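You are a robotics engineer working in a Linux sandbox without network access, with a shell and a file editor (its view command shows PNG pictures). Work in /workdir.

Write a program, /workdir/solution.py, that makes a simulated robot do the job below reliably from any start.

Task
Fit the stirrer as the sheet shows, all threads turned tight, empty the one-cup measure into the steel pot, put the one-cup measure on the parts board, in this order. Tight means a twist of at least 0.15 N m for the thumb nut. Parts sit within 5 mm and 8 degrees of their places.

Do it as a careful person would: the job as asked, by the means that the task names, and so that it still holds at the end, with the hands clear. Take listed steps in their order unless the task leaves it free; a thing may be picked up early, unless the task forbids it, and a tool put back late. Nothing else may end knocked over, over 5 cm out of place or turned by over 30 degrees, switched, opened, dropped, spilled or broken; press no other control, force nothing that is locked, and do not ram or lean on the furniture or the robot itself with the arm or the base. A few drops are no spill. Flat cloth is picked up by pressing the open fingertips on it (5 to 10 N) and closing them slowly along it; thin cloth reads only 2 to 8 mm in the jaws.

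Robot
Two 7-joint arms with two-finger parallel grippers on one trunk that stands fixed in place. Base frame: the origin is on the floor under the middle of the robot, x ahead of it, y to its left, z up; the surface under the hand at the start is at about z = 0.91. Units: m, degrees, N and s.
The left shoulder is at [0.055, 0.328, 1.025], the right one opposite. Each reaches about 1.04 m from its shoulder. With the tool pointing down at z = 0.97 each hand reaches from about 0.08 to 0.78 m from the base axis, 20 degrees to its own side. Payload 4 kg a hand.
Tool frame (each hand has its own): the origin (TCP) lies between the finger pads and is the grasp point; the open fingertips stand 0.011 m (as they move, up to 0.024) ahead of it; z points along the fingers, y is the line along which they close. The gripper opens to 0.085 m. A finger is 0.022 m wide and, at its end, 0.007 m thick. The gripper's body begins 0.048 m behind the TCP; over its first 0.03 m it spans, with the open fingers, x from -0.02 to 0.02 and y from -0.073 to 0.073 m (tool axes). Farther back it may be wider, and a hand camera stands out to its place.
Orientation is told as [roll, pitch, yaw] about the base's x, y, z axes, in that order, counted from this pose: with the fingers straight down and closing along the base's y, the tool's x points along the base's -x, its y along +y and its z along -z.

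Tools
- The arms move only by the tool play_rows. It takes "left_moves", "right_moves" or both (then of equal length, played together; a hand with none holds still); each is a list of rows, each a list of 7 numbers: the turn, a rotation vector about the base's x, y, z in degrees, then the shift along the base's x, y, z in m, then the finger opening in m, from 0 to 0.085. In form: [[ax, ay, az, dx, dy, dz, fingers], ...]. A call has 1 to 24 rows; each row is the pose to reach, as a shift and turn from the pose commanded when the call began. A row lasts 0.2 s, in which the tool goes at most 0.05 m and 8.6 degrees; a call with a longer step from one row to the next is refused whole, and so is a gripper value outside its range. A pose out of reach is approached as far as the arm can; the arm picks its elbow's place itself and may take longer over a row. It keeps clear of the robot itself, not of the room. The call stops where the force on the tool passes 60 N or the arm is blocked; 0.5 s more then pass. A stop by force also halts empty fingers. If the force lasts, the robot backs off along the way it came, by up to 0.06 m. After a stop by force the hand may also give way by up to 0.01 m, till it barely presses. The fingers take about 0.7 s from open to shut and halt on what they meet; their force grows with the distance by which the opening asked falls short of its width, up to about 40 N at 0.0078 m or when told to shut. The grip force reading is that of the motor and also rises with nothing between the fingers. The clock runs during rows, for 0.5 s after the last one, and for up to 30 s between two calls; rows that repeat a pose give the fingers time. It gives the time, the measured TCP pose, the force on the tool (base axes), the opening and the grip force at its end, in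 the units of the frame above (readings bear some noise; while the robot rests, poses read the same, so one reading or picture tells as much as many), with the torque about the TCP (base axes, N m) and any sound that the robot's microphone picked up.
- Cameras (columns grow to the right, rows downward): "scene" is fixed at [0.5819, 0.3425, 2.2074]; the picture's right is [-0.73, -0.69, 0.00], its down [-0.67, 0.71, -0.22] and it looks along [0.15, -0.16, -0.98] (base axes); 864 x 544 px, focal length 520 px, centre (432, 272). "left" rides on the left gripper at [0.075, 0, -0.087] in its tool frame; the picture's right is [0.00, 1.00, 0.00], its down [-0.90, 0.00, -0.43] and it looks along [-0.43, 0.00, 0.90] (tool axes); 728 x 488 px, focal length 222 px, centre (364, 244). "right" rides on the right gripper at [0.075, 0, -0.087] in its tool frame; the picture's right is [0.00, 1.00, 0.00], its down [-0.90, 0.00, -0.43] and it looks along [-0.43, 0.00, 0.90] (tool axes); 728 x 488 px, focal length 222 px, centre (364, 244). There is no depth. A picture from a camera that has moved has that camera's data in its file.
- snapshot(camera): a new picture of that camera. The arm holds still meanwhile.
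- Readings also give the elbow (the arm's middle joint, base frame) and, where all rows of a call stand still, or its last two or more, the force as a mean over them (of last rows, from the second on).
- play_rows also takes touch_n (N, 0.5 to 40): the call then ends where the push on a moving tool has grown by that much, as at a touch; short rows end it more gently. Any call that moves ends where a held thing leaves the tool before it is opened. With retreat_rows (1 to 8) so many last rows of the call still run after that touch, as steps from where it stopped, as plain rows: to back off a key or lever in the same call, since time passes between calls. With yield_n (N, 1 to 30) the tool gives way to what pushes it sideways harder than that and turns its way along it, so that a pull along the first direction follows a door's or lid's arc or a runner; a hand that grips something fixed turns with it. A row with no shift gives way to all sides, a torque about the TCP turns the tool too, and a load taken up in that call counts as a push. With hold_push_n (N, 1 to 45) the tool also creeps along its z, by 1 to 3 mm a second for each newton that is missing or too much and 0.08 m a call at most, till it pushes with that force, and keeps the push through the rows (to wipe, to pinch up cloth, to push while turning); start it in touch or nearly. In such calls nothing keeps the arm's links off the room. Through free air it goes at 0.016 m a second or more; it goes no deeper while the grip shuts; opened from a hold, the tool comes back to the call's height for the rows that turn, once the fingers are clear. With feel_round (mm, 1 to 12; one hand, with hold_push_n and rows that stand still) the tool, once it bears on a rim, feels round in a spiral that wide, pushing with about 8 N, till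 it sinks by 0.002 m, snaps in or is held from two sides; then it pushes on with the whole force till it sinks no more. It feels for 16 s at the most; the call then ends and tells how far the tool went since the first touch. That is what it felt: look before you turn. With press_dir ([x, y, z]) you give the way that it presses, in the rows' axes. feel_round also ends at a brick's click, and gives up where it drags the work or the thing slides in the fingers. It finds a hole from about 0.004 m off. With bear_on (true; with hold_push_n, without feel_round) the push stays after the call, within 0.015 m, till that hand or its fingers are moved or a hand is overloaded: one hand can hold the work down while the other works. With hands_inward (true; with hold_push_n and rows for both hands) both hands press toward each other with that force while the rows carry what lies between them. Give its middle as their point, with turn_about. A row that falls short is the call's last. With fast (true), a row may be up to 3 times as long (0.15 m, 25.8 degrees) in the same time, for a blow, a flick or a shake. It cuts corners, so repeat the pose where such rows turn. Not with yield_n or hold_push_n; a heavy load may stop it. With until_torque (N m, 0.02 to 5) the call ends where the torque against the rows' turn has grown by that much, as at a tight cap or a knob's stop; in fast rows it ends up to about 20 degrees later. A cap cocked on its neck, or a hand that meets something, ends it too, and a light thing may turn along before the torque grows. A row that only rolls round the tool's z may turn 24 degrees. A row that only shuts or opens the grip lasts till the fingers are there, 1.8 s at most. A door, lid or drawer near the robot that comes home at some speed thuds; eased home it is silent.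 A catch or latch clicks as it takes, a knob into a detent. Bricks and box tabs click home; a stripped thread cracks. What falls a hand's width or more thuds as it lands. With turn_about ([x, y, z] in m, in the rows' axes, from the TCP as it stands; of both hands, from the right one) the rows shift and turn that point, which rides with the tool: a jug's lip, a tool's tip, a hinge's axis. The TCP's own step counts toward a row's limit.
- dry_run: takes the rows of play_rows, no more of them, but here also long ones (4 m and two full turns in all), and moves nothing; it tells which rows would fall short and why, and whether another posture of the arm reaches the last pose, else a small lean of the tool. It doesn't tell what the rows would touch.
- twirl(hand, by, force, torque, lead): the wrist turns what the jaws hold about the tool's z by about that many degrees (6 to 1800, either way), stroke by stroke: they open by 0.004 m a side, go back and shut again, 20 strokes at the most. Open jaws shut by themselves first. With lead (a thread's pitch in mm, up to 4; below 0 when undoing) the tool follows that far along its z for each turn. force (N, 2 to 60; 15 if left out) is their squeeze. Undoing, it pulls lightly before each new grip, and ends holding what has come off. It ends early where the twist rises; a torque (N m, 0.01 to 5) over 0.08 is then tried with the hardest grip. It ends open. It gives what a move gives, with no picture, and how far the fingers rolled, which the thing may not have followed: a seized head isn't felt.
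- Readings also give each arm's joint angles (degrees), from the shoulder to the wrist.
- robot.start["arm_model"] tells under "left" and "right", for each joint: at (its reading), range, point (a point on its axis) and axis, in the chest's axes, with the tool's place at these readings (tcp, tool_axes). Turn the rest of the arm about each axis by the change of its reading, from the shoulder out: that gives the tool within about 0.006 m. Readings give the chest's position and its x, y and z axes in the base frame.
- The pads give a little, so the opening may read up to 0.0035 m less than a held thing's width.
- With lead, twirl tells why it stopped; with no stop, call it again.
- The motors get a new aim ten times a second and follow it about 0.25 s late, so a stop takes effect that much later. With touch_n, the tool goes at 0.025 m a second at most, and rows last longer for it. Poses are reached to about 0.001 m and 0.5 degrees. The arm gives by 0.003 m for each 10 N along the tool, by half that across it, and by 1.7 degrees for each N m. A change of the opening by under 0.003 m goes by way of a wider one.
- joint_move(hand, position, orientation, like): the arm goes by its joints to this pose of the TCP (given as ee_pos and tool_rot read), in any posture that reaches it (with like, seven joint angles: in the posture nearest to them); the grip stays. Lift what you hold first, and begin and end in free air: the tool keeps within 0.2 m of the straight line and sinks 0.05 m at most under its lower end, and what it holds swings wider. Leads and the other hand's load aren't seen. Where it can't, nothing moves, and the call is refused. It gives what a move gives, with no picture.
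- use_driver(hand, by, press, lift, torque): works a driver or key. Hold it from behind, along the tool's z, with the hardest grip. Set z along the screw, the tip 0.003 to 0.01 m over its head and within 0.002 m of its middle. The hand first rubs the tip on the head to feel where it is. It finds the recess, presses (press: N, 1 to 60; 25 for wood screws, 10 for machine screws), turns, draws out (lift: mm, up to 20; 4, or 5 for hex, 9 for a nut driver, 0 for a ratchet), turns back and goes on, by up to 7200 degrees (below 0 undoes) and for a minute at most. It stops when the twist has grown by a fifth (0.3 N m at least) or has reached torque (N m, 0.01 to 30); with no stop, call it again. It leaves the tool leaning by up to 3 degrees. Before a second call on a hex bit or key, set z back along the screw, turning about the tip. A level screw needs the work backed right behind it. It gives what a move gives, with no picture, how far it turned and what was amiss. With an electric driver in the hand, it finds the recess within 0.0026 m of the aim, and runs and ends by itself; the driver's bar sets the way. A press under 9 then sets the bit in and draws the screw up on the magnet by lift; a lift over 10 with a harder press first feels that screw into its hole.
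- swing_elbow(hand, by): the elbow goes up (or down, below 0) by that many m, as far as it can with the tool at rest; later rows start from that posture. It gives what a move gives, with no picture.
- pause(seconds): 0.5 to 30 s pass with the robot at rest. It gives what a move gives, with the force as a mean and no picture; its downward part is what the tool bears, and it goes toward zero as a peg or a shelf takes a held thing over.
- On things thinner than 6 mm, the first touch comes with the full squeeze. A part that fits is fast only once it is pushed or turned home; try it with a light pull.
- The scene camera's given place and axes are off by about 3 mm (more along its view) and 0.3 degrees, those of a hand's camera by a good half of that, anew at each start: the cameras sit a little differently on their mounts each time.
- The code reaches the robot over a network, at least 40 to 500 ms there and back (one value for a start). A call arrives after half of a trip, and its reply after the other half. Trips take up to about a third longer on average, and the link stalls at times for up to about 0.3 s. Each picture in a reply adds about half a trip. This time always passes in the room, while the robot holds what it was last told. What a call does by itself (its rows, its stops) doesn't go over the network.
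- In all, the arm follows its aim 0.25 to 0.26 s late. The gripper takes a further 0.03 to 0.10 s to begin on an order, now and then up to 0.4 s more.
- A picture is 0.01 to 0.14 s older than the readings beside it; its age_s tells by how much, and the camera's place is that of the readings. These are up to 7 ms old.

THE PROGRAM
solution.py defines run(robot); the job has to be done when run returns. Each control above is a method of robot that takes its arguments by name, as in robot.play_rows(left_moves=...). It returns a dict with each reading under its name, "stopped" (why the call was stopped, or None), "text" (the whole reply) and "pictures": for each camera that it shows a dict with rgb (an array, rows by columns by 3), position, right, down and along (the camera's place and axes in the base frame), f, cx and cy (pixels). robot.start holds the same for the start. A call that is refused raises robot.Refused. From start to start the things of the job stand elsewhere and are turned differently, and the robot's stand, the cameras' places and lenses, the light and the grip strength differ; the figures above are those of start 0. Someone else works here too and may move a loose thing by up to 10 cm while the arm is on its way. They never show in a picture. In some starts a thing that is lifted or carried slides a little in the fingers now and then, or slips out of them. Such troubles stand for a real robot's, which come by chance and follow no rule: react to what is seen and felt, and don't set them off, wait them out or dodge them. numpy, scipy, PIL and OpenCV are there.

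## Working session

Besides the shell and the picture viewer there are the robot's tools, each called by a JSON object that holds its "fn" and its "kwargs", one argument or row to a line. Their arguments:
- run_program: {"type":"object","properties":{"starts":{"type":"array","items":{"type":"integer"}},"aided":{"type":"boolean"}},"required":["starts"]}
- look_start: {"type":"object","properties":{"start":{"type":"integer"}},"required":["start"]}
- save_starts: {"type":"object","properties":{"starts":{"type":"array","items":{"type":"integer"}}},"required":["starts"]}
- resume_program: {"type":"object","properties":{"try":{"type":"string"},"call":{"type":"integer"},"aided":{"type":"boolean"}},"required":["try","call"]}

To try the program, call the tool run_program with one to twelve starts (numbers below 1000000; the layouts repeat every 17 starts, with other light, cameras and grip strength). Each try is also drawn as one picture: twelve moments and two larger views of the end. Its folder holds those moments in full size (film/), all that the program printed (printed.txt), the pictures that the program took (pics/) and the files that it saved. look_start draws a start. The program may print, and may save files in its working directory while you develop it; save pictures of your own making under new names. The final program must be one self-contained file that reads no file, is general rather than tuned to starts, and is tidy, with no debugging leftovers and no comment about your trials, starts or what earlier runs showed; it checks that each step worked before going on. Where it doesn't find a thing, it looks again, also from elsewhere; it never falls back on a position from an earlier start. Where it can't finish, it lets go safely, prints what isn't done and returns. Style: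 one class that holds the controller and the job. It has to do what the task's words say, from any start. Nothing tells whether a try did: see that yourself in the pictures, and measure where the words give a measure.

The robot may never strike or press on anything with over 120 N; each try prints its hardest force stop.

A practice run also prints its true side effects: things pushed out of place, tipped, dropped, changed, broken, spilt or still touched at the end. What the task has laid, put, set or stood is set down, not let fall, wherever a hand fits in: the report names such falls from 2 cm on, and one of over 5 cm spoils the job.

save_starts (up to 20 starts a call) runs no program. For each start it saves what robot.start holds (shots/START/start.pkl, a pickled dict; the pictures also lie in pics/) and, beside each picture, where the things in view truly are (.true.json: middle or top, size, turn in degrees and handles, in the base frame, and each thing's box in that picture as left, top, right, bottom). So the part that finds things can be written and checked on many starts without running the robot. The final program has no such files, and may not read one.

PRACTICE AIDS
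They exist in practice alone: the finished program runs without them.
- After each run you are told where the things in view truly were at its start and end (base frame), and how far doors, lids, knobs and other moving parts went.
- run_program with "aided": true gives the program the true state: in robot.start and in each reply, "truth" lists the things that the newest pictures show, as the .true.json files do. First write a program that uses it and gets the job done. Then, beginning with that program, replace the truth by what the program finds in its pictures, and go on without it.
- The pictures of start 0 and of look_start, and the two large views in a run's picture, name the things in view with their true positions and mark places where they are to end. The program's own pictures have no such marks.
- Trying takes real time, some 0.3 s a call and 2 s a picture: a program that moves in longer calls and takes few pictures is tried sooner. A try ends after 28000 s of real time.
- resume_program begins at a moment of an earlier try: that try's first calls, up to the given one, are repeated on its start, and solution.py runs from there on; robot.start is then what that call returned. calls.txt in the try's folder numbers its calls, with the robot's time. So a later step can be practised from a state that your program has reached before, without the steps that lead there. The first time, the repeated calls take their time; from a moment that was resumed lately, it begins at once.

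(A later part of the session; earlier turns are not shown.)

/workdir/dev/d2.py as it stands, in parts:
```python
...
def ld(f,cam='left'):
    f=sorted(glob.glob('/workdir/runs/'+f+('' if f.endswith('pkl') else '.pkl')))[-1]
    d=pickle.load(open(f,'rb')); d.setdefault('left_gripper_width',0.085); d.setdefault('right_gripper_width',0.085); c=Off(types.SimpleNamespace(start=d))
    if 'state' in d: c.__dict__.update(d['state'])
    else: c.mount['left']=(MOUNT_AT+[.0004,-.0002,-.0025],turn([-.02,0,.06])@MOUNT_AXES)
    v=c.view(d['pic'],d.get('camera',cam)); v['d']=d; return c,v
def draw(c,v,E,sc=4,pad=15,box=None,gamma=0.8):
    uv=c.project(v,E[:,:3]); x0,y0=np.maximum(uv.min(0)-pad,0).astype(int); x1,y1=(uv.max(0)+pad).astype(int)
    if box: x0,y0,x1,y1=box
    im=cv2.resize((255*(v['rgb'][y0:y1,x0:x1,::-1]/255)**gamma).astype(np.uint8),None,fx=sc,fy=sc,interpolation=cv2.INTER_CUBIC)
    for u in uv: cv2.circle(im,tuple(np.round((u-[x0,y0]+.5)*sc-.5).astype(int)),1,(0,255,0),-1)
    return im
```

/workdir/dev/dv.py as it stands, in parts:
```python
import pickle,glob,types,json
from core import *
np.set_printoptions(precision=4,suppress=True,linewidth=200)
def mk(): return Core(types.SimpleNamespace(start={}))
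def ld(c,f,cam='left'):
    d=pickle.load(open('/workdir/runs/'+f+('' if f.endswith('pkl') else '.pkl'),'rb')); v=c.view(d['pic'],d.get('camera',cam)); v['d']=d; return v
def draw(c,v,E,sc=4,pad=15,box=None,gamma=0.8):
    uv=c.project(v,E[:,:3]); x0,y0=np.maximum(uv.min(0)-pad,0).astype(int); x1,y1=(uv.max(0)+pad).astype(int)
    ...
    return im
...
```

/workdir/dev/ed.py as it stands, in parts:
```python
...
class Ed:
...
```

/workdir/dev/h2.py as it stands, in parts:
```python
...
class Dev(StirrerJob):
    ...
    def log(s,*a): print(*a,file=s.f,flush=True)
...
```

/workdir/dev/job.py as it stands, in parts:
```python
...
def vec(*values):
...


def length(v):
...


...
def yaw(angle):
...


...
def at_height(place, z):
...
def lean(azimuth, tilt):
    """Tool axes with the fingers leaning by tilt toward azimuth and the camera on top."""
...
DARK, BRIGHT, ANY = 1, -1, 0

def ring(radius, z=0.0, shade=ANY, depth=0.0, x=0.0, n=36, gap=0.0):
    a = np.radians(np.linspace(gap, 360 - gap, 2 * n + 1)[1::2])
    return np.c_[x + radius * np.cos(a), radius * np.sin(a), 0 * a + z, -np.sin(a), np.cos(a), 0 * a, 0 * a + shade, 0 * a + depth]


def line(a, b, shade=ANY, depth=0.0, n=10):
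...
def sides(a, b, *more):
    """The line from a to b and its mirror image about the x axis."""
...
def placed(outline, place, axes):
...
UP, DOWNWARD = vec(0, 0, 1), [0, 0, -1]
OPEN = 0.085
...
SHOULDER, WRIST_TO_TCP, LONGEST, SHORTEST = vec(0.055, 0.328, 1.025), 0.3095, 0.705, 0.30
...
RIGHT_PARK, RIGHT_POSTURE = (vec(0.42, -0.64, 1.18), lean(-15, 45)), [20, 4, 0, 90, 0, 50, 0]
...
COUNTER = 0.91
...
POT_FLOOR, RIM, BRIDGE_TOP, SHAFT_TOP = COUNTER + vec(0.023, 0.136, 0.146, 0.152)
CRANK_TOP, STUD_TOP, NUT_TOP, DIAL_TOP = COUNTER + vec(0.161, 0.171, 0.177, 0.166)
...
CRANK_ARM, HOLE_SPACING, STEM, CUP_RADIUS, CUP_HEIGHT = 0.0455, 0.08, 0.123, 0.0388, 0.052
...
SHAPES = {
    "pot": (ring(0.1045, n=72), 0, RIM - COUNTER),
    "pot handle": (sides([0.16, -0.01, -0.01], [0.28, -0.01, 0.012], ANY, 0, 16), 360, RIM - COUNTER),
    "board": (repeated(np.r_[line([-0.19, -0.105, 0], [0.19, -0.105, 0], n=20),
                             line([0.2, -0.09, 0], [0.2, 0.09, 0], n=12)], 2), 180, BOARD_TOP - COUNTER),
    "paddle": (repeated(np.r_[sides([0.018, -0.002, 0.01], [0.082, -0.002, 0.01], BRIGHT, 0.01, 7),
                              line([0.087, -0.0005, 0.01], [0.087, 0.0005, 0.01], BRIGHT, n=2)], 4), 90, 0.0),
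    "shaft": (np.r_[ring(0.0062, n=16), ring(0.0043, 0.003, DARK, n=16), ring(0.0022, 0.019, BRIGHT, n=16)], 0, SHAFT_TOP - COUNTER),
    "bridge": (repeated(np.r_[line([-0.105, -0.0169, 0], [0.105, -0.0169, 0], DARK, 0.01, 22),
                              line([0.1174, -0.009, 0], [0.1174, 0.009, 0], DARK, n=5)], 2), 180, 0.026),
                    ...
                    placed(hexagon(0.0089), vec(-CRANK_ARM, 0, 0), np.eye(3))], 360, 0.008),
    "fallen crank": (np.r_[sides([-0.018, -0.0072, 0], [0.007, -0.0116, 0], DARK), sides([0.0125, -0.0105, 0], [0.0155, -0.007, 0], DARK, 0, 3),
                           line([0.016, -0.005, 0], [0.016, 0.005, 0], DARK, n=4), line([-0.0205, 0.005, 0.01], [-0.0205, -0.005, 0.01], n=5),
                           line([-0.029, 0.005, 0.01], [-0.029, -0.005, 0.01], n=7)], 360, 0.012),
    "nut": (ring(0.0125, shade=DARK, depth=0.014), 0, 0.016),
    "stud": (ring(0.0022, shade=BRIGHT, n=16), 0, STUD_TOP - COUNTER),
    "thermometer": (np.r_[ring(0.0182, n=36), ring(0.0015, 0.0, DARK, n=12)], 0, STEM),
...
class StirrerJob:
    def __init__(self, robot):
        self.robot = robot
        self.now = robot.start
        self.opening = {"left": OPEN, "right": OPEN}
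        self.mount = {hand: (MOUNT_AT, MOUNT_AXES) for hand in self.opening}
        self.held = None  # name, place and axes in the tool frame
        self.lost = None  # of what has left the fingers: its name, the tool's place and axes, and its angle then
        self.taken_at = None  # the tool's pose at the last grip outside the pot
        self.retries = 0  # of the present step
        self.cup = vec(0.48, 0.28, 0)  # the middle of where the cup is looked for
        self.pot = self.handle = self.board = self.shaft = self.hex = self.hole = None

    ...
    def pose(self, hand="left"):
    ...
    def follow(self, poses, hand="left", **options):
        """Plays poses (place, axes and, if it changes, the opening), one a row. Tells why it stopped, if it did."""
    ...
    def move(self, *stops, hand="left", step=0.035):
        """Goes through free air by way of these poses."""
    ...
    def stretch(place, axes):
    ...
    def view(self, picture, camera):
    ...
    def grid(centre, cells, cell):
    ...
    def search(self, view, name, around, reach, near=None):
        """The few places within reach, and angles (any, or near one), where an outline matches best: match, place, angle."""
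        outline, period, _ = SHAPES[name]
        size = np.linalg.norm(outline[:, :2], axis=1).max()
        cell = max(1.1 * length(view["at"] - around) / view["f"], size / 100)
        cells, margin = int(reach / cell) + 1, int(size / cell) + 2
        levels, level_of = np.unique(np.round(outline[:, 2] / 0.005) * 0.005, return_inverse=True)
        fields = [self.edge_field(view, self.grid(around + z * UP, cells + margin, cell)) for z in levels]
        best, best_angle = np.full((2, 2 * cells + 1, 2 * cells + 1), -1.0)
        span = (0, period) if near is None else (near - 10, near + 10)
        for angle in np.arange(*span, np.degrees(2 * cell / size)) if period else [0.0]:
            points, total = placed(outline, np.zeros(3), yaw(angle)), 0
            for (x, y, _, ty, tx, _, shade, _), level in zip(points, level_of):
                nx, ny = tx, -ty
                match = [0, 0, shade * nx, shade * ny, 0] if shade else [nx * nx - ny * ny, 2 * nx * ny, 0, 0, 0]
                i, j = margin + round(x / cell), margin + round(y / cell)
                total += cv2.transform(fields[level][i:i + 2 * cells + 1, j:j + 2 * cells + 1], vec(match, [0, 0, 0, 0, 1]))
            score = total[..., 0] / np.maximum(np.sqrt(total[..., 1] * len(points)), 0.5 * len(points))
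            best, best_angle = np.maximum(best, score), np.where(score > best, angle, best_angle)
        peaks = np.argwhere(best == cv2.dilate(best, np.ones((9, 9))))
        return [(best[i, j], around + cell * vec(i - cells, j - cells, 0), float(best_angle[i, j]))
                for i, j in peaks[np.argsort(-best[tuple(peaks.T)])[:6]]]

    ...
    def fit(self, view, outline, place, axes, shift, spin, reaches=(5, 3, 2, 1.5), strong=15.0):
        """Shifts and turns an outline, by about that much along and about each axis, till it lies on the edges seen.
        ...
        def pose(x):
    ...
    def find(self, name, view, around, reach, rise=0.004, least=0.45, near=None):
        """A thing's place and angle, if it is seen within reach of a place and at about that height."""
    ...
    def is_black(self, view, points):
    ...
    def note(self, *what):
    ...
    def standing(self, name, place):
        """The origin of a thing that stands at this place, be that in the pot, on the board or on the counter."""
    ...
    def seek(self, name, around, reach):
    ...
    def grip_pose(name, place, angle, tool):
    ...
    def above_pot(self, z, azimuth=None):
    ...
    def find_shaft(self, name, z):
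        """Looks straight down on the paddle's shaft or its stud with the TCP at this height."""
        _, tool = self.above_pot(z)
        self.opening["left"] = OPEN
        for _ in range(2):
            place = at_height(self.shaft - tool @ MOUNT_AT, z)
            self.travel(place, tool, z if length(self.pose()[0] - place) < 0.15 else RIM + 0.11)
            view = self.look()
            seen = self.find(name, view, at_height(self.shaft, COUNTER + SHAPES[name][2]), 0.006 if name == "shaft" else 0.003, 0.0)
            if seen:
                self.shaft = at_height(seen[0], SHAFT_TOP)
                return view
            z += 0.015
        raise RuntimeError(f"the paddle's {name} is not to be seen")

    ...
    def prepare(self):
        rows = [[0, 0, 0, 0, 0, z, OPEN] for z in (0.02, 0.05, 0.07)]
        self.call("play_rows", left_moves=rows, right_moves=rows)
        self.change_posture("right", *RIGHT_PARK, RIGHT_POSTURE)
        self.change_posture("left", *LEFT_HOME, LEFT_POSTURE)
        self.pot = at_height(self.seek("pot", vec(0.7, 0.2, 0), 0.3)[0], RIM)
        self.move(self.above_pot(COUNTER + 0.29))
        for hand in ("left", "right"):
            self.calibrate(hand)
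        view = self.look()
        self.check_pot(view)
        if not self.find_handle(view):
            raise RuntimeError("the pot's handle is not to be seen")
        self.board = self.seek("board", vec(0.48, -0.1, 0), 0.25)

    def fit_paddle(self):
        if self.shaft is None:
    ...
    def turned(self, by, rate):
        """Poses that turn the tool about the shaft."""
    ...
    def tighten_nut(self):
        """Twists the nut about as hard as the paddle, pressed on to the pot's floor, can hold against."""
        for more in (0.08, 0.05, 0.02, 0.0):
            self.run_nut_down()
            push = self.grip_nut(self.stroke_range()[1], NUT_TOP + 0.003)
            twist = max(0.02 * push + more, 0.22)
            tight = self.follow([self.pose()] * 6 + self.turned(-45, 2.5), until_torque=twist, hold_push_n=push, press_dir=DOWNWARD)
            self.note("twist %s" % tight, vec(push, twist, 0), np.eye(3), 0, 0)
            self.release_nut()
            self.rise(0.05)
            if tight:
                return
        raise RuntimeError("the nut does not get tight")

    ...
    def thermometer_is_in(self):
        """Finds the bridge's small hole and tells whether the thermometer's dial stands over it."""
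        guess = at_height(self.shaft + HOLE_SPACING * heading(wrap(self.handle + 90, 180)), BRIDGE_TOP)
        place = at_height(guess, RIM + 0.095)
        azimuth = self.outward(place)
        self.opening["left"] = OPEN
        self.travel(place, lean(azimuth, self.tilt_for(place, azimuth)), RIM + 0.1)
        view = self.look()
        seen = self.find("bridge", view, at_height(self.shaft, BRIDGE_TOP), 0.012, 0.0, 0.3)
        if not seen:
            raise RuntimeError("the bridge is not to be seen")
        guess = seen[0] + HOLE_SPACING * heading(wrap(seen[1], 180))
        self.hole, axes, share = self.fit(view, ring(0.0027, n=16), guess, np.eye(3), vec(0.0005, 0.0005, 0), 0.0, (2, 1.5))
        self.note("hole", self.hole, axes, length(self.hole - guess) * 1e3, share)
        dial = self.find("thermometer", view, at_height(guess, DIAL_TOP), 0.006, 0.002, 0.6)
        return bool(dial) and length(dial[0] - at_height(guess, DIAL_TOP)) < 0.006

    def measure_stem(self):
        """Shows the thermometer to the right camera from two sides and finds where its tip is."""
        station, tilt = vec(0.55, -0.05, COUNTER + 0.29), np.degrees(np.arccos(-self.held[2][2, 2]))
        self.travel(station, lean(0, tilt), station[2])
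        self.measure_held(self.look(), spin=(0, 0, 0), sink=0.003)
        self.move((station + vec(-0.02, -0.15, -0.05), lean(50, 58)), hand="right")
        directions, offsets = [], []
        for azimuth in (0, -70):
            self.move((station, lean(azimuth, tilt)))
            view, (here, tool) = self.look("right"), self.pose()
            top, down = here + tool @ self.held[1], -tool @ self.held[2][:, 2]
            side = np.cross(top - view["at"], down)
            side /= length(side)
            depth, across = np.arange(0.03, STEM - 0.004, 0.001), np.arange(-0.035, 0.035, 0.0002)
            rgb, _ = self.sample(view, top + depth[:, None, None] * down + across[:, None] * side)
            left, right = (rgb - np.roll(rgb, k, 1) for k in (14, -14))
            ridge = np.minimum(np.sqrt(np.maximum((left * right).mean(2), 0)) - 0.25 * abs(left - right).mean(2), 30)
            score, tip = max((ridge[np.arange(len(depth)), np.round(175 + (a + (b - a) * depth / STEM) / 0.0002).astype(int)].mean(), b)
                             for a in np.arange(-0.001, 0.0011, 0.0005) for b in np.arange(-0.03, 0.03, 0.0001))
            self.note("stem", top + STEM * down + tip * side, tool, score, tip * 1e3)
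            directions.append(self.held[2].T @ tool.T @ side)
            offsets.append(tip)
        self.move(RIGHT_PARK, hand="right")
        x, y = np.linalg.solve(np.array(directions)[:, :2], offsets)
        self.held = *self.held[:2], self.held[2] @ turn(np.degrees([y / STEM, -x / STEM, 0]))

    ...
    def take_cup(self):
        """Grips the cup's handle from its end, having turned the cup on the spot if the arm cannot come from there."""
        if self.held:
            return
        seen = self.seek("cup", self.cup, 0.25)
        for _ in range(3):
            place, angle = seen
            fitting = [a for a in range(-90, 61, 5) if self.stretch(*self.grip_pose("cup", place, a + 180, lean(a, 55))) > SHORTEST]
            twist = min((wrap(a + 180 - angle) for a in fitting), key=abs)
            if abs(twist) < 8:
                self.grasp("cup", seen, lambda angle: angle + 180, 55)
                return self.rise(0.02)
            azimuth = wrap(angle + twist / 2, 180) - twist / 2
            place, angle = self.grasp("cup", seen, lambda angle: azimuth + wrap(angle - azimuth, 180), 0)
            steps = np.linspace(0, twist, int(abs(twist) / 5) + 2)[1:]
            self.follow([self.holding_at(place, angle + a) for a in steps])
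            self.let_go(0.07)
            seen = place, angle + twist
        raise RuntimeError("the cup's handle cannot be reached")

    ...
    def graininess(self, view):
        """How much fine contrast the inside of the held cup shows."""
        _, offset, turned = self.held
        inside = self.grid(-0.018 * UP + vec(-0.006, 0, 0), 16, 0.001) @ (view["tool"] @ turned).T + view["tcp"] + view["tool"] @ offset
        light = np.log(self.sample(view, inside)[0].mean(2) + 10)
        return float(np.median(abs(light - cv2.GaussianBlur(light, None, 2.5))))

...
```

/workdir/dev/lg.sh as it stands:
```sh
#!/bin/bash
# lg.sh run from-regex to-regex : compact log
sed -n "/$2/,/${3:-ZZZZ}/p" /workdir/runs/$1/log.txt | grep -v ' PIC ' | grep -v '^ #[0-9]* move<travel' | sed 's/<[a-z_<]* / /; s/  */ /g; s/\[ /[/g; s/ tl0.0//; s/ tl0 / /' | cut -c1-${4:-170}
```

```bash
cd /workdir; for r in runs/041*; do echo "$(basename $r) $(grep 'SPY seated' $r/log.txt | awk '{print $4}' | tr '\n' ' ') | $(grep '> twist' $r/log.txt | sed 's/stopped in row \([0-9]*\).*measured one/row\1/; s/y0.0.*//' | tr -s ' ' | tr '\n' ' ') | $(sed -n '/== tighten_nut/,/== fit_therm/p' $r/log.txt | grep '^ *\(paddle\|nut\|crank\) TRUE' | sed 's/TRUE.*\] y//; s/ tl.*//' | tr -s ' ' | tr '\n' ' ')"; done; dev/lg.sh 041_start213 '== fit_bridge' ZZZ 200 | grep -v 'truth' | head -30
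```

```text
041_start204 23 25  |  > twist row18 [10.71 0.2942 0. ]   |  paddle -59  crank -59  nut -45  paddle -62  crank -62  nut -49 
041_start205 67 69  |  > twist row19 [15. 0.38 0. ]   |  paddle -64  crank -63  nut -12  paddle -64  crank -63  nut -12 
041_start206 58 59  |  > twist row16 [10.5 0.29 0. ]   |  paddle -59  crank -62  nut -12  paddle -60  crank -63  nut -13 
041_start207 62 58  |  > twist row15 [15. 0.38 0. ]   |  paddle -63  crank -63  nut -21  paddle -63  crank -63  nut -20 
041_start208 62 61 55  |  > twist None [10.5 0.29 0. ]   > twist row11 [10.5 0.26 0. ]   |  paddle -52  crank -54  nut 1  paddle -61  crank -62  nut -7 
041_start209 69 69  |  > twist row16 [15. 0.38 0. ]   |  paddle -53  crank -53  nut -2  paddle -63  crank -63  nut -13 
041_start210 68 69  |  > twist row14 [10.5 0.29 0. ]   |  paddle -60  crank -60  nut -1  paddle -62  crank -63  nut -4 
041_start211 59 61  |  > twist row12 [15. 0.38 0. ]   |  paddle -63  crank -65  nut -14  paddle -63  crank -65  nut -14 
041_start212 54 56  |  > twist row18 [15. 0.38 0. ]   |  paddle -62  crank -65  nut -23  paddle -62  crank -65  nut -23 
041_start213  |  | 
041_start214 60 60  |  > twist row16 [15. 0.38 0. ]   |  paddle -60  crank -60  nut -13  paddle -62  crank -63  nut -16 
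041_start215 73 69  |  > twist row16 [13.815 0.3563 0. ]   |  paddle -60  crank -62  nut -3  paddle -61  crank -63  nut -4 
== fit_bridge from call 32
 > bridge [0.2597 0.0541 0.944 ] y90.0 sc0.73 sh0.73 TRUE [0.545 -0.116] y-87 z0.924-0.944
 > bridge [0.2597 0.0541 0.936 ] y0.0 sc0.00 sh0.00 TRUE [0.545 -0.116] y-87 z0.924-0.944
!! fit_bridge RuntimeError('the bridge is not where it was')
 #37 fingers t80 [0.2579 0.0532 1.0692] az-90.1 tl39.7 F [-0.8, 0.6, -1.0] T 0.01 w 0.0852
 #38 move t82 [0.2585 0.0542 1.1101] az-90.1 tl39.7 F [-0.1, -0.6, -0.6] T 0.01 w 0.0852
== fit_bridge from call 38
 > shaft [0.7207 0.2508 1.062 ] y0.0 sc0.80 sh0.90 TRUE [0.721 0.251] y-62 z0.933-1.081
 > bridge [0.2593 0.0532 0.944 ] y90.1 sc0.70 sh0.72 TRUE [0.545 -0.116] y-87 z0.924-0.944
 > bridge [0.2593 0.0532 0.936 ] y0.0 sc0.00 sh0.00 TRUE [0.545 -0.116] y-87 z0.924-0.944
!! fit_bridge RuntimeError('the bridge is not where it was')
 #45 fingers t100 [0.2593 0.054 1.0718] az-89.9 tl40.0 F [0.7, -0.5, 0.6] T 0.01 w 0.0852
 #46 move t102 [0.259 0.053 1.1101] az-90.0 tl40.0 F [0.3, -0.4, -0.1] T 0.0 w 0.0852
 #47 move t105 [0.2602 0.0529 1.2205] az-90.0 tl40.0 F [0.9, 0.1, -0.8] T 0.01 w 0.0852
 #48 back_off t112 [0.5001 0.2005 1.2198] az-5.1 tl30.2 F [0.2, 0.1, -0.4] T 0.04 w 0.0852 J [48 -1 25 84 10 69 -18]
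== fit_bridge from call 48
 > shaft [0.7205 0.2511 1.062 ] y0.0 sc0.81 sh0.85 TRUE [0.721 0.251] y-62 z0.933-1.081
 > bridge [0.259 0.0526 0.944 ] y90.1 sc0.72 sh0.73 TRUE [0.545 -0.116] y-87 z0.924-0.944
 > bridge [0.259 0.0526 0.936 ] y0.0 sc0.00 sh0.00 TRUE [0.545 -0.116] y-87 z0.924-0.944
!! fit_bridge RuntimeError('the bridge is not where it was')
 #55 fingers t130 [0.258 0.0522 1.0697] az-89.8 tl40.1 F [-0.8, 0.4, 0.3] T -0.02 w 0.0852
 #56 move t132 [0.2597 0.0517 1.1107] az-89.8 tl40.0 F [0.7, -0.1, -0.7] T 0.01 w 0.0852
== fit_bridge from call 56
 > shaft [0.7209 0.2512 1.062 ] y0.0 sc0.70 sh0.85 TRUE [0.721 0.251] y-62 z0.933-1.081
!! fit_bridge RuntimeError('the left hand did not get where it should (out of reach)')
 #60 fingers t141 [0.4098 -0.0171 1.2133] az-15.4 tl30.9 F [0.3, 0.2, -0.3] T -0.02 w 0.0852
 #61 move t142 [0.4107 -0.0166 1.2203] az-15.5 tl30.9 F [0.0, -0.2, 0.8] T -0.02 w 0.0852 left hand out of reach, approached as far as the arm can: row 2 (row 2: joint 1 at its end (1 is at the should
 #62 move t143 [0.4127 -0.0156 1.2323] az-15.2 tl31.4 F [0.8, 0.3, 0.2] T 0.0 w 0.0852
 #63 back_off t151 [0.5001 0.2002 1.2194] az-4.9 tl30.1 F [-0.3, 0.5, 0.0] T -0.01 w 0.0852 J [42 -1 20 83 10 69 -18]
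```

```bash
cd /workdir/dev; cat > t1.py <<'E'
from d2 import *
c,v=ld('041_start213/p034')
for m,p,a in c.search(v,'bridge',c.standing('bridge',c.board[0]),0.3):
    p2,ax,sh=c.fit(v,SHAPES['bridge'][0],p,yaw(a),vec(.003,.003,.004),vec(0,0,3)); print(round(m,2),p,round(a),round(sh,2),p2,c.is_black(v,placed(SHAPES['bridge'][0]*0.6,p2,ax)[:,:3]))
im=draw(c,v,placed(SHAPES['bridge'][0],vec(.2597,.0541,.944),yaw(90)),sc=1.5,box=(0,0,728,488))
cv2.imwrite('/tmp/a.png',im)
E
ls ../runs/041_start213/p03*; python3 t1.py
```

```text
../runs/041_start213/p032.pkl
../runs/041_start213/p034.pkl
../runs/041_start213/p036.pkl
0.73 [0.2624 0.0546 0.944 ] 90 0.73 [0.2597 0.0541 0.9439] True
0.7 [0.2604 0.0331 0.944 ] 90 0.67 [0.2594 0.0339 0.9431] True
0.67 [0.2624 0.0742 0.944 ] 92 0.69 [0.2597 0.0742 0.9439] True
0.67 [ 0.5405 -0.1158  0.944 ] 93 0.63 [ 0.5454 -0.1158  0.9443] True
0.66 [ 0.5131 -0.1139  0.944 ] 93 0.5 [ 0.5116 -0.1152  0.9453] False
0.65 [0.2624 0.0076 0.944 ] 90 0.56 [0.2598 0.0079 0.9441] True
```

View /tmp/a.png

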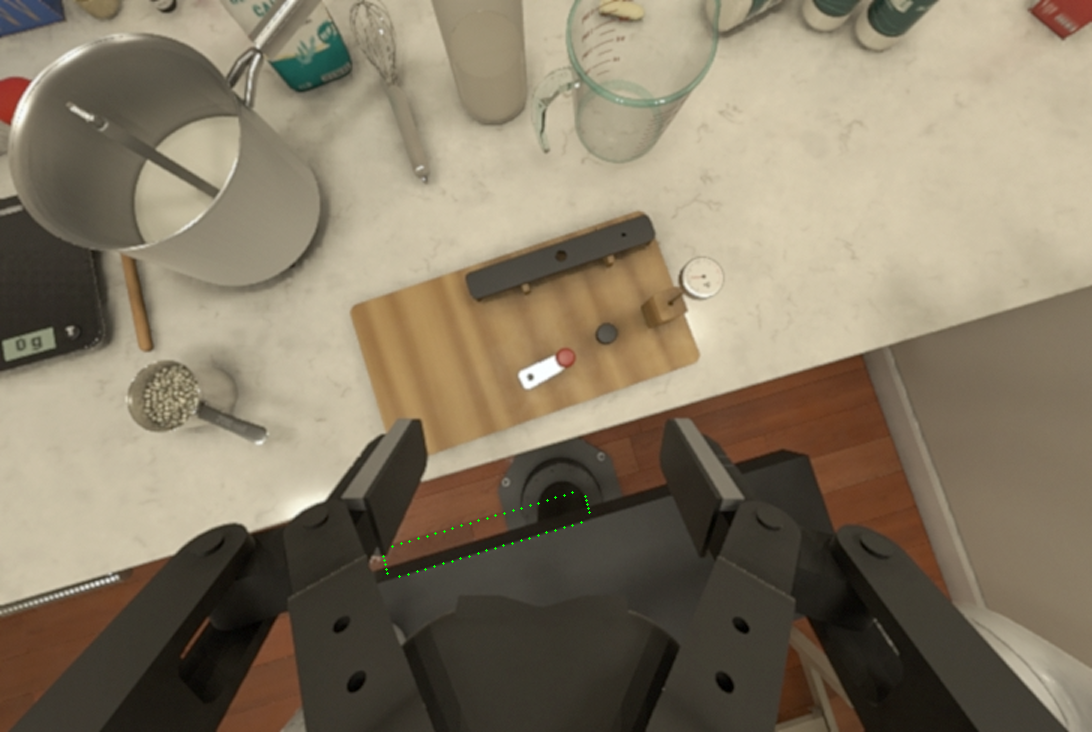

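```bash
cd /workdir; python3 - <<'E'
import glob,re,collections,numpy as np
S=collections.defaultdict(list)
for f in sorted(glob.glob('runs/03[5-9]*/log.txt')+glob.glob('runs/04*/log.txt')):
    prev='';step=''
    for l in open(f):
        if l.startswith('=='): step=l.split()[1]
        elif l.startswith(' #') and 'PIC' not in l: prev=l.split()[1]
        m=re.match(r'\s+> ((?:held )?\w+) \[.*sc([-\d.]+) sh([\d.]+)',l)
        if m and m[1] not in('twist','grain','hex','hole','stem'):
            k='spot' if 'spot' in prev else 'close' if prev.startswith('grasp') else 'above' if 'grasp' in prev else step
            S[m[1],k].append((float(m[2]),float(m[3]),f[5:17]))
for k,v in sorted(S.items()):
    a=np.array([x[:2] for x in v]); lo=sorted(v,key=lambda x:min(x[0] or 1,x[1]))[:3]
    print(k,len(v),'med',np.median(a,0),'low',[(x[0],x[1],x[2].replace('_start','/')) for x in lo])
E
```

```text
('board', 'put_cup') 44 med [0.855 0.915] low [(0.33, 0.68, '036/122'), (0.38, 0.68, '036/127'), (0.42, 0.68, '036/119')]
('board', 'spot') 67 med [0.86 0.94] low [(0.59, 0.73, '038/123'), (0.73, 0.82, '038/133'), (0.77, 0.96, '041/211')]
('bridge', 'above') 59 med [0.67 0.94] low [(0.0, 0.0, '041/213'), (0.0, 0.0, '041/213'), (0.0, 0.0, '041/213')]
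('bridge', 'close') 20 med [0.59  0.925] low [(0.56, 0.97, '041/204'), (0.56, 0.88, '041/212'), (0.57, 0.91, '037/123')]
('bridge', 'fit_thermometer') 63 med [0.59 0.92] low [(0.39, 0.82, '041/206'), (0.4, 0.9, '038/117'), (0.42, 0.92, '036/131')]
('bridge', 'spot') 45 med [0.74 0.93] low [(0.7, 0.59, '035/133'), (0.64, 0.85, '035/117'), (0.65, 0.93, '038/117')]
('crank', 'above') 69 med [0.88 0.98] low [(0.57, 0.73, '036/127'), (0.58, 0.6, '036/119'), (0.59, 0.64, '035/117')]
('crank', 'align_stirrer') 68 med [0.   0.48] low [(0.0, 0.36, '041/214'), (0.0, 0.38, '041/214'), (0.0, 0.4, '035/125')]
('crank', 'centre_crank') 36 med [0.   0.48] low [(0.0, 0.41, '038/131'), (0.0, 0.41, '041/204'), (0.0, 0.41, '041/205')]
('crank', 'close') 20 med [0.62 0.96] low [(0.58, 0.56, '041/206'), (0.58, 0.62, '037/133'), (0.59, 0.6, '038/133')]
('crank', 'spot') 44 med [0.82 0.95] low [(0.32, 0.24, '035/130'), (0.82, 0.76, '038/124'), (0.77, 0.81, '036/119')]
('crank', 'start_nut') 37 med [0.   0.48] low [(0.0, 0.28, '041/209'), (0.0, 0.29, '038/123'), (0.0, 0.33, '041/208')]
('crank', 'tighten_nut') 84 med [0.  0.5] low [(0.0, 0.31, '035/132'), (0.0, 0.31, '036/122'), (0.0, 0.38, '038/131')]
('cup', 'above') 112 med [0.78 0.76] low [(0.35, 0.69, '036/127'), (0.44, 0.74, '035/120'), (0.44, 0.75, '036/119')]
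('cup', 'close') 68 med [0.77 0.68] low [(0.4, 0.66, '041/214'), (0.42, 0.66, '040/127'), (0.43, 0.67, '039/127')]
('cup', 'put_cup') 30 med [0.81  0.755] low [(0.81, 0.6, '040/124'), (0.81, 0.62, '040/123'), (0.81, 0.63, '040/117')]
('cup', 'spot') 94 med [0.74 0.74] low [(0.6, 0.4, '038/117'), (0.48, 0.42, '039/123'), (0.58, 0.43, '038/117')]
('handle', 'prepare') 110 med [0.72 0.  ] low [(0.66, 0.0, '035/117'), (0.66, 0.0, '035/117'), (0.71, 0.0, '035/118')]
('held bridge', 'fit_bridge') 37 med [0.  0.8] low [(0.0, 0.67, '041/205'), (0.0, 0.73, '037/133'), (0.0, 0.74, '036/123')]
('held crank', 'fit_crank') 42 med [0.   0.79] low [(0.0, 0.44, '035/117'), (0.0, 0.55, '035/118'), (0.0, 0.57, '038/117')]
('held cup', 'empty_cup') 86 med [0.   0.74] low [(0.0, 0.51, '038/133'), (0.0, 0.58, '039/124'), (0.0, 0.59, '040/124')]
('held cup', 'put_cup') 31 med [0.   0.83] low [(0.0, 0.72, '039/124'), (0.0, 0.77, '035/129'), (0.0, 0.77, '039/109')]
('held nut', 'start_nut') 43 med [0.   0.96] low [(0.0, 0.64, '037/123'), (0.0, 0.69, '037/123'), (0.0, 0.69, '041/204')]
('held paddle', 'fit_paddle') 45 med [0.   0.84] low [(0.0, 0.56, '037/123'), (0.0, 0.58, '035/131'), (0.0, 0.66, '035/120')]
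('held thermometer', 'fit_thermometer') 34 med [0.   0.76] low [(0.0, 0.58, '036/123'), (0.0, 0.62, '035/124'), (0.0, 0.66, '035/125')]
('mount', 'prepare') 81 med [0.  0.9] low [(0.0, 0.67, '038/117'), (0.0, 0.67, '040/117'), (0.0, 0.69, '039/117')]
('nut', 'above') 57 med [0.86 1.  ] low [(0.0, 0.0, '041/204'), (0.74, 0.69, '035/118'), (0.84, 0.72, '035/120')]
('nut', 'close') 23 med [0.83 0.81] low [(0.0, 0.0, '038/123'), (0.0, 0.0, '041/204'), (0.68, 0.81, '041/211')]
('nut', 'spot') 38 med [0.85 1.  ] low [(0.75, 1.0, '036/123'), (0.77, 1.0, '041/208'), (0.78, 1.0, '035/118')]
('paddle', 'above') 63 med [0.94 1.  ] low [(0.77, 0.96, '035/130'), (0.81, 0.96, '035/124'), (0.82, 0.94, '036/123')]
('paddle', 'close') 27 med [0.85 0.98] low [(0.81, 1.0, '041/211'), (0.82, 0.98, '041/205'), (0.83, 1.0, '038/118')]
('paddle', 'spot') 45 med [0.79 0.75] low [(0.66, 0.75, '035/120'), (0.66, 1.0, '041/211'), (0.7, 0.77, '035/124')]
('pot', 'align_stirrer') 68 med [0.   0.75] low [(0.0, 0.55, '035/130'), (0.0, 0.56, '041/215'), (0.0, 0.58, '038/118')]
('pot', 'centre_crank') 36 med [0.   0.75] low [(0.0, 0.56, '041/210'), (0.0, 0.59, '038/124'), (0.0, 0.59, '041/209')]
('pot', 'empty_cup') 43 med [0.   0.57] low [(0.0, 0.43, '036/119'), (0.0, 0.44, '041/205'), (0.0, 0.45, '035/125')]
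('pot', 'fit_bridge') 37 med [0.   0.61] low [(0.0, 0.51, '036/123'), (0.0, 0.51, '038/123'), (0.0, 0.53, '035/130')]
('pot', 'fit_crank') 42 med [0.  0.7] low [(0.0, 0.5, '036/119'), (0.0, 0.58, '036/123'), (0.0, 0.59, '035/129')]
('pot', 'fit_paddle') 45 med [0.  0.8] low [(0.0, 0.67, '041/206'), (0.0, 0.72, '038/133'), (0.0, 0.72, '041/212')]
('pot', 'prepare') 55 med [0.   0.82] low [(0.6, 0.8, '038/117'), (0.62, 0.81, '039/117'), (0.62, 0.86, '040/117')]
('pot', 'spot') 51 med [0.8  0.86] low [(0.64, 0.69, '038/118'), (0.65, 0.68, '035/118'), (0.66, 0.83, '041/215')]
('pot', 'start_nut') 80 med [0.   0.76] low [(0.0, 0.58, '038/124'), (0.0, 0.6, '041/215'), (0.0, 0.62, '038/128')]
('pot', 'tighten_nut') 84 med [0.   0.75] low [(0.0, 0.54, '035/125'), (0.0, 0.56, '035/130'), (0.0, 0.56, '035/130')]
('shaft', 'align_stirrer') 68 med [0.   0.48] low [(0.0, 0.36, '041/214'), (0.0, 0.38, '041/214'), (0.0, 0.4, '035/125')]
('shaft', 'centre_crank') 36 med [0.   0.48] low [(0.0, 0.41, '038/131'), (0.0, 0.41, '041/204'), (0.0, 0.41, '041/205')]
('shaft', 'fit_bridge') 27 med [0.78 0.88] low [(0.7, 0.85, '041/213'), (0.71, 0.88, '035/125'), (0.74, 0.85, '035/124')]
('shaft', 'fit_crank') 43 med [0.74 0.85] low [(0.57, 0.83, '035/124'), (0.65, 0.92, '036/119'), (0.65, 0.79, '038/124')]
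('shaft', 'fit_paddle') 25 med [0.78 0.88] low [(0.69, 0.88, '038/124'), (0.71, 0.9, '041/208'), (0.78, 0.73, '041/211')]
('shaft', 'start_nut') 37 med [0.   0.48] low [(0.0, 0.28, '041/209'), (0.0, 0.29, '038/123'), (0.0, 0.33, '041/208')]
('shaft', 'tighten_nut') 84 med [0.  0.5] low [(0.0, 0.31, '035/132'), (0.0, 0.31, '036/122'), (0.0, 0.38, '038/131')]
('stud', 'start_nut') 39 med [0.96 1.  ] low [(0.41, 0.44, '035/122'), (0.63, 0.56, '035/122'), (0.92, 1.0, '035/118')]
('thermometer', 'above') 50 med [0.91 0.98] low [(0.38, 0.6, '035/131'), (0.43, 0.69, '035/131'), (0.88, 0.75, '035/118')]
('thermometer', 'close') 18 med [0.905 0.85 ] low [(0.94, 0.71, '038/118'), (0.84, 0.75, '041/207'), (0.87, 0.79, '041/206')]
('thermometer', 'fit_thermometer') 46 med [0.57 0.54] low [(0.3, 0.1, '038/128'), (0.11, 0.21, '041/205'), (0.24, 0.12, '038/124')]
('thermometer', 'spot') 39 med [0.67 0.94] low [(0.39, 0.56, '035/131'), (0.4, 0.63, '035/131'), (0.43, 0.58, '035/131')]
```

```bash
cd /workdir; dev/lg.sh 041_start209 '== fit_therm' '== empty' 150 | grep -v 'truth\|settle\| move t.*F' | awk 'NR<16 || /!!|==|>/ || NR%9==0' | head -60; dev/lg.sh 041_start204 '== start_nut' 'before run' 160 | grep '>\|!!\|==\|SPY\|lower'
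```

```text
== fit_thermometer from call 210
 > bridge [0.7201 0.3004 1.056 ] y26.9 sc0.65 sh0.96 TRUE [0.72 0.3 ] y27 z1.036-1.056
 > hole [0.7913 0.3365 1.056 ] y0.0 sc0.22 sh1.00 TRUE [0.7913 0.3363] y27 z1.036-1.056
 > thermometer [0.7869 0.3362 1.076 ] y0.0 sc0.22 sh0.17 TRUE [0.459 -0.13 ] y-86 tl2 z0.917-1.043
 > thermometer [0.4621 -0.1342 1.0356] y0.0 sc0.68 sh0.98 TRUE [0.459 -0.13 ] y-86 tl2 z0.917-1.043
 > thermometer [0.4604 -0.1307 1.041 ] y0.0 sc0.94 sh1.00 TRUE [0.459 -0.13 ] y-86 tl2 z0.917-1.043
 #218 grasp t572 [0.4552 -0.1252 1.0462] az-54.8 tl46.1 F [-0.8, 0.8, 0.1] T 0.0 w 0.0603
 > thermometer [0.4604 -0.1305 1.041 ] y0.0 sc0.92 sh0.85 TRUE [0.459 -0.13 ] y-86 tl2 z0.917-1.043
 #221 fingers t576 [0.4554 -0.1233 1.0456] az-55.0 tl46.0 F [0.0, 0.5, 0.3] T -0.01 w 0.0375
 > held thermometer [0.5598 -0.0491 1.191 ] y55.0 tl0.1 sc0.00 sh0.85 TRUE [0.557 -0.05 ] y-32 tl3 z1.069-1.196
 #225 move r t588 [0.5314 -0.2007 1.1498] az49.8 tl57.9 F [0.9, 0.1, -0.4] T 0.01 w 0.0855
 > stem [0.5537 -0.0483 1.0705] y0.1 tl134.0 sc24.84 sh5.40 TRUE [0.557 -0.05 ] y-32 tl3 z1.072-1.198
 > stem [0.5512 -0.0581 1.0694] y-70.1 tl134.0 sc24.40 sh4.40 TRUE [0.554 -0.057] y-101 tl3 z1.071-1.197
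 #230 move r t598 [0.4181 -0.6385 1.1809] az-14.8 tl45.2 F [-0.1, -0.5, -0.2] T -0.02 w 0.0855
 #238 lower t618 [0.7813 0.3364 1.1844] az-3.9 tl48.8 F [-0.1, -0.2, 1.3] T -0.02 w 0.0375 stopped in row 10 TOUCH
 #249 lower t639 [0.7799 0.3353 1.1845] az-4.4 tl48.6 F [-0.1, 0.7, 1.0] T 0.0 w 0.0375 stopped in row 12 TOUCH
 #297 lower t729 [0.7825 0.3356 1.1845] az-3.9 tl48.9 F [0.8, 0.6, 0.8] T 0.03 w 0.0375 stopped in row 11 TOUCH
!! fit_thermometer RuntimeError('the thermometer does not go into its place')
== fit_thermometer from call 299
 > held thermometer [0.559 -0.0502 1.1965] y55.0 tl0.4 sc0.00 sh0.84 TRUE [0.563 -0.05 ] y-28 tl3 z1.072-1.199
 > stem [0.5662 -0.0532 1.0714] y0.3 tl131.2 sc24.67 sh-8.70 TRUE [0.562 -0.05 ] y-28 tl4 z1.070-1.197
 > stem [0.556 -0.0584 1.0694] y-70.1 tl131.3 sc23.90 sh-4.10 TRUE [0.554 -0.061] y-99 tl3 z1.068-1.195
 #315 lower t777 [0.7829 0.3344 1.0902] az-4.4 tl44.9 F [0.4, -0.3, -1.2] T -0.03 w 0.0375
 > bridge [0.7192 0.3003 1.056 ] y26.2 sc0.47 sh0.92 TRUE [0.719 0.3 ] y26 z1.036-1.056
 > hole [0.7909 0.3357 1.056 ] y0.0 sc0.10 sh0.38 TRUE [0.7909 0.3351] y26 z1.036-1.056
 > thermometer [0.7906 0.3345 1.0698] y0.0 sc0.84 sh0.90 TRUE [0.791 0.335] y-33 z0.952-1.076
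!! fit_thermometer RuntimeError('the thermometer is not to be seen in its place')
== fit_thermometer from call 322
 > bridge [0.7195 0.3003 1.056 ] y26.3 sc0.45 sh0.88 TRUE [0.719 0.3 ] y26 z1.036-1.056
 > hole [0.7912 0.3358 1.056 ] y0.0 sc0.07 sh0.38 TRUE [0.7909 0.3351] y26 z1.036-1.056
 > thermometer [0.7908 0.3346 1.0702] y0.0 sc0.87 sh0.92 TRUE [0.791 0.335] y-33 z0.952-1.076
== empty_cup from call 324
== start_nut from call 73
 > stud [0.7731 0.15 1.081 ] y0.0 sc0.97 sh1.00 TRUE [0.773 0.15 ] y-63 z0.933-1.081
 > nut [0.4714 -0.2288 0.934 ] y0.0 sc0.81 sh1.00 TRUE [0.471 -0.228] y-93 z0.918-0.934
 > nut [0.4706 -0.2283 0.934 ] y0.0 sc0.80 sh1.00 TRUE [0.471 -0.228] y-93 z0.918-0.934
 > nut [0.4706 -0.2283 0.934 ] y0.0 sc0.00 sh0.00 TRUE [0.533 -0.2 ] y-90 z0.918-0.934
 > nut [0.4706 -0.2283 0.934 ] y0.0 sc0.00 sh0.00 TRUE [0.533 -0.2 ] y-90 z0.918-0.934
!! start_nut RuntimeError('the nut is not where it was')
== start_nut from call 86
 > stud [0.7731 0.1498 1.081 ] y0.0 sc0.95 sh1.00 TRUE [0.773 0.15 ] y-63 z0.933-1.081
 > nut [0.5338 -0.2003 0.934 ] y0.0 sc0.83 sh1.00 TRUE [0.533 -0.2 ] y-90 z0.918-0.934
 > nut [0.533 -0.1998 0.934 ] y0.0 sc0.89 sh1.00 TRUE [0.533 -0.2 ] y-90 z0.918-0.934
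 > nut [0.5327 -0.1996 0.934 ] y0.0 sc0.88 sh0.78 TRUE [0.533 -0.2 ] y-90 z0.918-0.934
 > held nut [0.7495 0.1926 1.141 ] y72.1 sc0.00 sh0.69 TRUE [0.749 0.193] y-14 tl2 z1.125-1.142
 > pot [0.7707 0.1499 1.046 ] y0.0 sc0.00 sh0.71 TRUE [0.7696 0.1509] y-64 z0.928-1.072
!! start_nut RuntimeError('the nut has slid in the fingers')
 #105 lower t228 [0.5297 -0.1944 0.9563] az-49.9 tl40.1 F [-0.5, 0.6, 0.1] T 0.01 w 0.0256
 #106 lower t231 [0.5295 -0.1941 0.9467] az-49.9 tl40.1 F [-0.8, 0.6, 0.5] T 0.02 w 0.0256 stopped in row 14 TOUCH
== start_nut from call 108
 > stud [0.7733 0.1499 1.081 ] y0.0 sc0.93 sh1.00 TRUE [0.773 0.15 ] y-63 z0.933-1.081
 > nut [0.533 -0.1982 0.934 ] y0.0 sc0.85 sh1.00 TRUE [0.532 -0.197] y-86 z0.918-0.934
 > nut [0.5327 -0.1975 0.934 ] y0.0 sc0.90 sh1.00 TRUE [0.532 -0.197] y-86 z0.918-0.934
 > nut [0.5326 -0.1972 0.934 ] y0.0 sc0.80 sh0.69 TRUE [0.532 -0.197] y-86 z0.918-0.934
 > held nut [0.7499 0.1941 1.1407] y52.4 tl0.4 sc0.00 sh0.81 TRUE [0.75 0.194] y-33 tl1 z1.124-1.141
 > pot [0.7704 0.1502 1.046 ] y0.0 sc0.00 sh0.73 TRUE [0.7696 0.1509] y-64 z0.928-1.072
 #126 lower t269 [0.7682 0.148 1.1099] az22.0 tl40.1 F [0.3, 0.0, -0.2] T -0.02 w 0.0257 stopped in row 8 TOUCH
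 #129 lower t273 [0.769 0.1484 1.1101] az22.0 tl39.6 F [0.1, 0.4, 0.4] T -0.02 w 0.0257 stopped in row 9 TOUCH
 #132 lower t278 [0.7675 0.1495 1.1103] az22.5 tl40.1 F [0.2, -0.6, 0.2] T 0.02 w 0.0257 stopped in row 9 TOUCH
 #135 lower t283 [0.7672 0.1476 1.1057] az22.0 tl40.1 F [-0.4, 0.7, 0.5] T 0.01 w 0.0257 stopped in row 13 TOUCH
 SPY before run down nut-paddle -43 crank-paddle 0 paddle -63
```

```bash
cd /workdir; for r in runs/038* runs/041*; do echo "$(basename $r) crank $(grep -c 'lower<feed<.*fit_crank' $r/log.txt) nut $(grep -c 'lower<feed<.*start_nut' $r/log.txt) therm $(grep -c 'lower<feed<.*fit_therm' $r/log.txt) | $(grep '> stem' $r/log.txt | sed 's/.*sh\([-0-9.]*\).*tl\([0-9]*\) .*/\1(\2)/' | tr '\n' ' ') | $(grep 'feel\|felt' $r/log.txt | wc -l) | bridge $(grep 'bridge.*TRUE' $r/log.txt | sed 's/.*TRUE.*\] y\([-0-9]*\).*/\1/' | uniq | tr '\n' ' ')"; done
```

```text
038_start117 crank 4 nut 1 therm 1 | -0.90(1) 0.10(1)  | 0 | bridge -88 28 26 
038_start118 crank 1 nut 1 therm 1 | 4.00(2) 4.40(3)  | 0 | bridge -90 28 26 27 
038_start123 crank 1 nut 1 therm 1 | 3.40(2) 3.20(2)  | 0 | bridge -87 27 
038_start124 crank 1 nut 1 therm 2 | 1.80(3) 5.60(2)  | 0 | bridge -86 27 26 
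038_start128 crank 2 nut 1 therm 1 | 5.00(3) 5.40(2)  | 0 | bridge -87 28 27 
038_start131 crank 1 nut 4 therm 1 | 2.20(3) 4.60(3)  | 0 | bridge -88 28 26 27 
038_start133 crank 2 nut 1 therm 1 | 3.60(2) 1.60(2)  | 0 | bridge -91 28 26 
041_start204 crank 1 nut 4 therm 1 | 4.10(2) 4.60(2)  | 0 | bridge -93 27 
041_start205 crank 2 nut 2 therm 1 | 3.80(2) 2.40(2)  | 0 | bridge -90 27 
041_start206 crank 2 nut 1 therm 1 | 6.00(3) 5.80(2)  | 0 | bridge -91 27 26 
041_start207 crank 1 nut 1 therm 1 | 3.70(2) 3.80(2)  | 0 | bridge -88 27 
041_start208 crank 2 nut 2 therm 1 | 3.70(2) 1.90(2)  | 0 | bridge -87 27 26 
041_start209 crank 2 nut 2 therm 14 | 5.40(3) 4.40(3) -8.70(4) -4.10(3)  | 0 | bridge -86 27 26 
041_start210 crank 1 nut 4 therm 1 | 5.70(2) 4.80(2)  | 0 | bridge -87 27 
041_start211 crank 1 nut 1 therm 1 | 4.30(2) 2.80(2)  | 0 | bridge -90 23 
041_start212 crank 1 nut 1 therm 1 | 2.40(2) 4.80(3)  | 0 | bridge -89 27 
041_start213 crank 0 nut 0 therm 0 |  | 0 | bridge -87 
041_start214 crank 2 nut 3 therm 1 | 3.80(2) 3.40(3)  | 0 | bridge -89 28 26 
041_start215 crank 2 nut 1 therm 1 | 4.80(2) 4.80(2)  | 0 | bridge -88 28 27 
```

```bash
cd /workdir/dev; cat > e8.py <<'E'
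from ed import *
with Ed() as rep:
    rep('''    return np.c_[x + radius * np.cos(a), radius * np.sin(a), 0 * a + z, -np.sin(a), np.cos(a), 0 * a, 0 * a + shade, 0 * a + depth]
''','''    cos, sin, one = np.cos(a), np.sin(a), np.ones(n)
    return np.c_[radius * cos, radius * sin, z * one, -sin, cos, 0 * one, shade * one, depth * one]
''')
    rep("def ring(radius, z=0.0, shade=ANY, depth=0.0, x=0.0, n=36, gap=0.0):","def ring(radius, z=0.0, shade=ANY, depth=0.0, n=36, gap=0.0):")
    rep('''ring(0.0022, 0.019, BRIGHT, n=16)], 0, SHAFT_TOP - COUNTER),''','''ring(0.0022, 0.019, BRIGHT, n=16)],
              0, SHAFT_TOP - COUNTER),''')
    rep('''    "fallen crank": (np.r_[sides([-0.018, -0.0072, 0], [0.007, -0.0116, 0], DARK), sides([0.0125, -0.0105, 0], [0.0155, -0.007, 0], DARK, 0, 3),
                           line([0.016, -0.005, 0], [0.016, 0.005, 0], DARK, n=4), line([-0.0205, 0.005, 0.01], [-0.0205, -0.005, 0.01], n=5),
''','''    "fallen crank": (np.r_[sides([-0.018, -0.0072, 0], [0.007, -0.0116, 0], DARK),
                           sides([0.0125, -0.0105, 0], [0.0155, -0.007, 0], DARK, 0, 3),
                           line([0.016, -0.005, 0], [0.016, 0.005, 0], DARK, n=4),
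                           line([-0.0205, 0.005, 0.01], [-0.0205, -0.005, 0.01], n=5),
''')
    rep('''            seen = self.find(name, view, at_height(self.shaft, COUNTER + SHAPES[name][2]), 0.006 if name == "shaft" else 0.003, 0.0)
''','''            seen = self.find(name, view, at_height(self.shaft, COUNTER + SHAPES[name][2]), reach, 0.0)
''')
    rep('''        _, tool = self.above_pot(z)
        self.opening["left"] = OPEN
''','''        tool, reach = self.above_pot(z)[1], 0.006 if name == "shaft" else 0.003
        self.opening["left"] = OPEN
''')
    rep('''            tight = self.follow([self.pose()] * 6 + self.turned(-45, 2.5), until_torque=twist, hold_push_n=push, press_dir=DOWNWARD)
''','''            poses = [self.pose()] * 6 + self.turned(-45, 2.5)
            tight = self.follow(poses, until_torque=twist, hold_push_n=push, press_dir=DOWNWARD)
''')
    rep('''            score, tip = max((ridge[np.arange(len(depth)), np.round(175 + (a + (b - a) * depth / STEM) / 0.0002).astype(int)].mean(), b)
                             for a in np.arange(-0.001, 0.0011, 0.0005) for b in np.arange(-0.03, 0.03, 0.0001))
''','''            rows, share = np.arange(len(depth)), depth / STEM
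            score, tip = max((ridge[rows, np.searchsorted(across, a + (b - a) * share - 0.0001)].mean(), b)
                             for a in np.arange(-0.001, 0.0011, 0.0005) for b in np.arange(-0.03, 0.03, 0.0001))
''')
    rep('''            self.note("stem", top + STEM * down + tip * side, tool, score, tip * 1e3)
''','''            self.note("stem", top + STEM * down + tip * side, tool, score, tip * 1e3)
            if score < 8:
                self.move(RIGHT_PARK, hand="right")
                raise RuntimeError("the thermometer's stem is not to be made out")
''')
    rep('''            fitting = [a for a in range(-90, 61, 5) if self.stretch(*self.grip_pose("cup", place, a + 180, lean(a, 55))) > SHORTEST]
''','''            fitting = [a for a in range(-90, 61, 5)
                       if self.stretch(*self.grip_pose("cup", place, a + 180, lean(a, 55))) > SHORTEST]
''')
    rep('''        inside = self.grid(-0.018 * UP + vec(-0.006, 0, 0), 16, 0.001) @ (view["tool"] @ turned).T + view["tcp"] + view["tool"] @ offset
''','''        inside = view["tcp"] + (offset + self.grid(vec(-0.006, 0, -0.018), 16, 0.001) @ turned.T) @ view["tool"].T
''')
    rep('''        return bool(dial) and length(dial[0] - at_height(guess, DIAL_TOP)) < 0.006
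''','''        return bool(dial) and length((dial[0] - guess)[:2]) < 0.006 and dial[0][2] < DIAL_TOP + 0.006
''')
    rep('''        peaks = np.argwhere(best == cv2.dilate(best, np.ones((9, 9))))
''','''        best[around[0] + cell * np.arange(-cells, cells + 1) < self.front] = -1
        peaks = np.argwhere(best == cv2.dilate(best, np.ones((9, 9))))
''')
    rep('''        self.pot = self.handle = self.board''','''        self.front = 0.0  # where the counter begins ahead of the robot
        self.pot = self.handle = self.board''')
    rep('''        self.board = self.seek("board", vec(0.48, -0.1, 0), 0.25)
''','''        self.board = self.seek("board", vec(0.48, -0.1, 0), 0.25)
        self.front = self.board[0][0] - 0.13
''')
E
python3 e8.py; grep -n 'ring(.*x=' job.py; grep -h '> stem' ../runs/03[5-9]*/log.txt ../runs/04*/log.txt | sed 's/.*sc\([0-9.]*\).*/\1/' | sort -n | head -4 | tr '\n' ' '; cat x2.py | head -40
```

```text
10.06 10.33 10.54 13.10 
# experiment: watch the crank at each stroke; drop the crank once at its first lift
_c=Dev.close_on
def close_on(s,name):
    _c(s,name)
    if name=='nut' and getattr(s,'watch',0): s.spy('stroke z%.4f crank tl%d z%.3f nut z%.3f'%(s.pose()[0][2],s.T['crank arm']['tilt'],s.T['crank arm']['foot_top_z'][0],s.T['thumb nut']['foot_top_z'][1]))
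Dev.close_on=close_on
_r=Dev.run_nut_down
def run_nut_down(s):
    s.watch=1; _r(s); s.watch=0
Dev.run_nut_down=run_nut_down
_t=Dev.tighten_nut
def tighten_nut(s):
    _t(s); s.spy('tight')
Dev.tighten_nut=tighten_nut
_p=Dev.pick
def pick(s,name,*a):
    _p(s,name,*a)
    if name=='crank' and not getattr(s,'dropped',0) and s.pot[1]<0.17:
        s.dropped=1; p,R=s.pose(); s.move((p,turn(70*R[:,1])@R)) if 0 else None
        s.move((p+0.005*UP,lean(-40,R[2,2]*0+40))); s.move((p+0.01*UP,lean(-40,-20)))
        s.fingers(0.045); raise RuntimeError('test drop')
Dev.pick=pick
```

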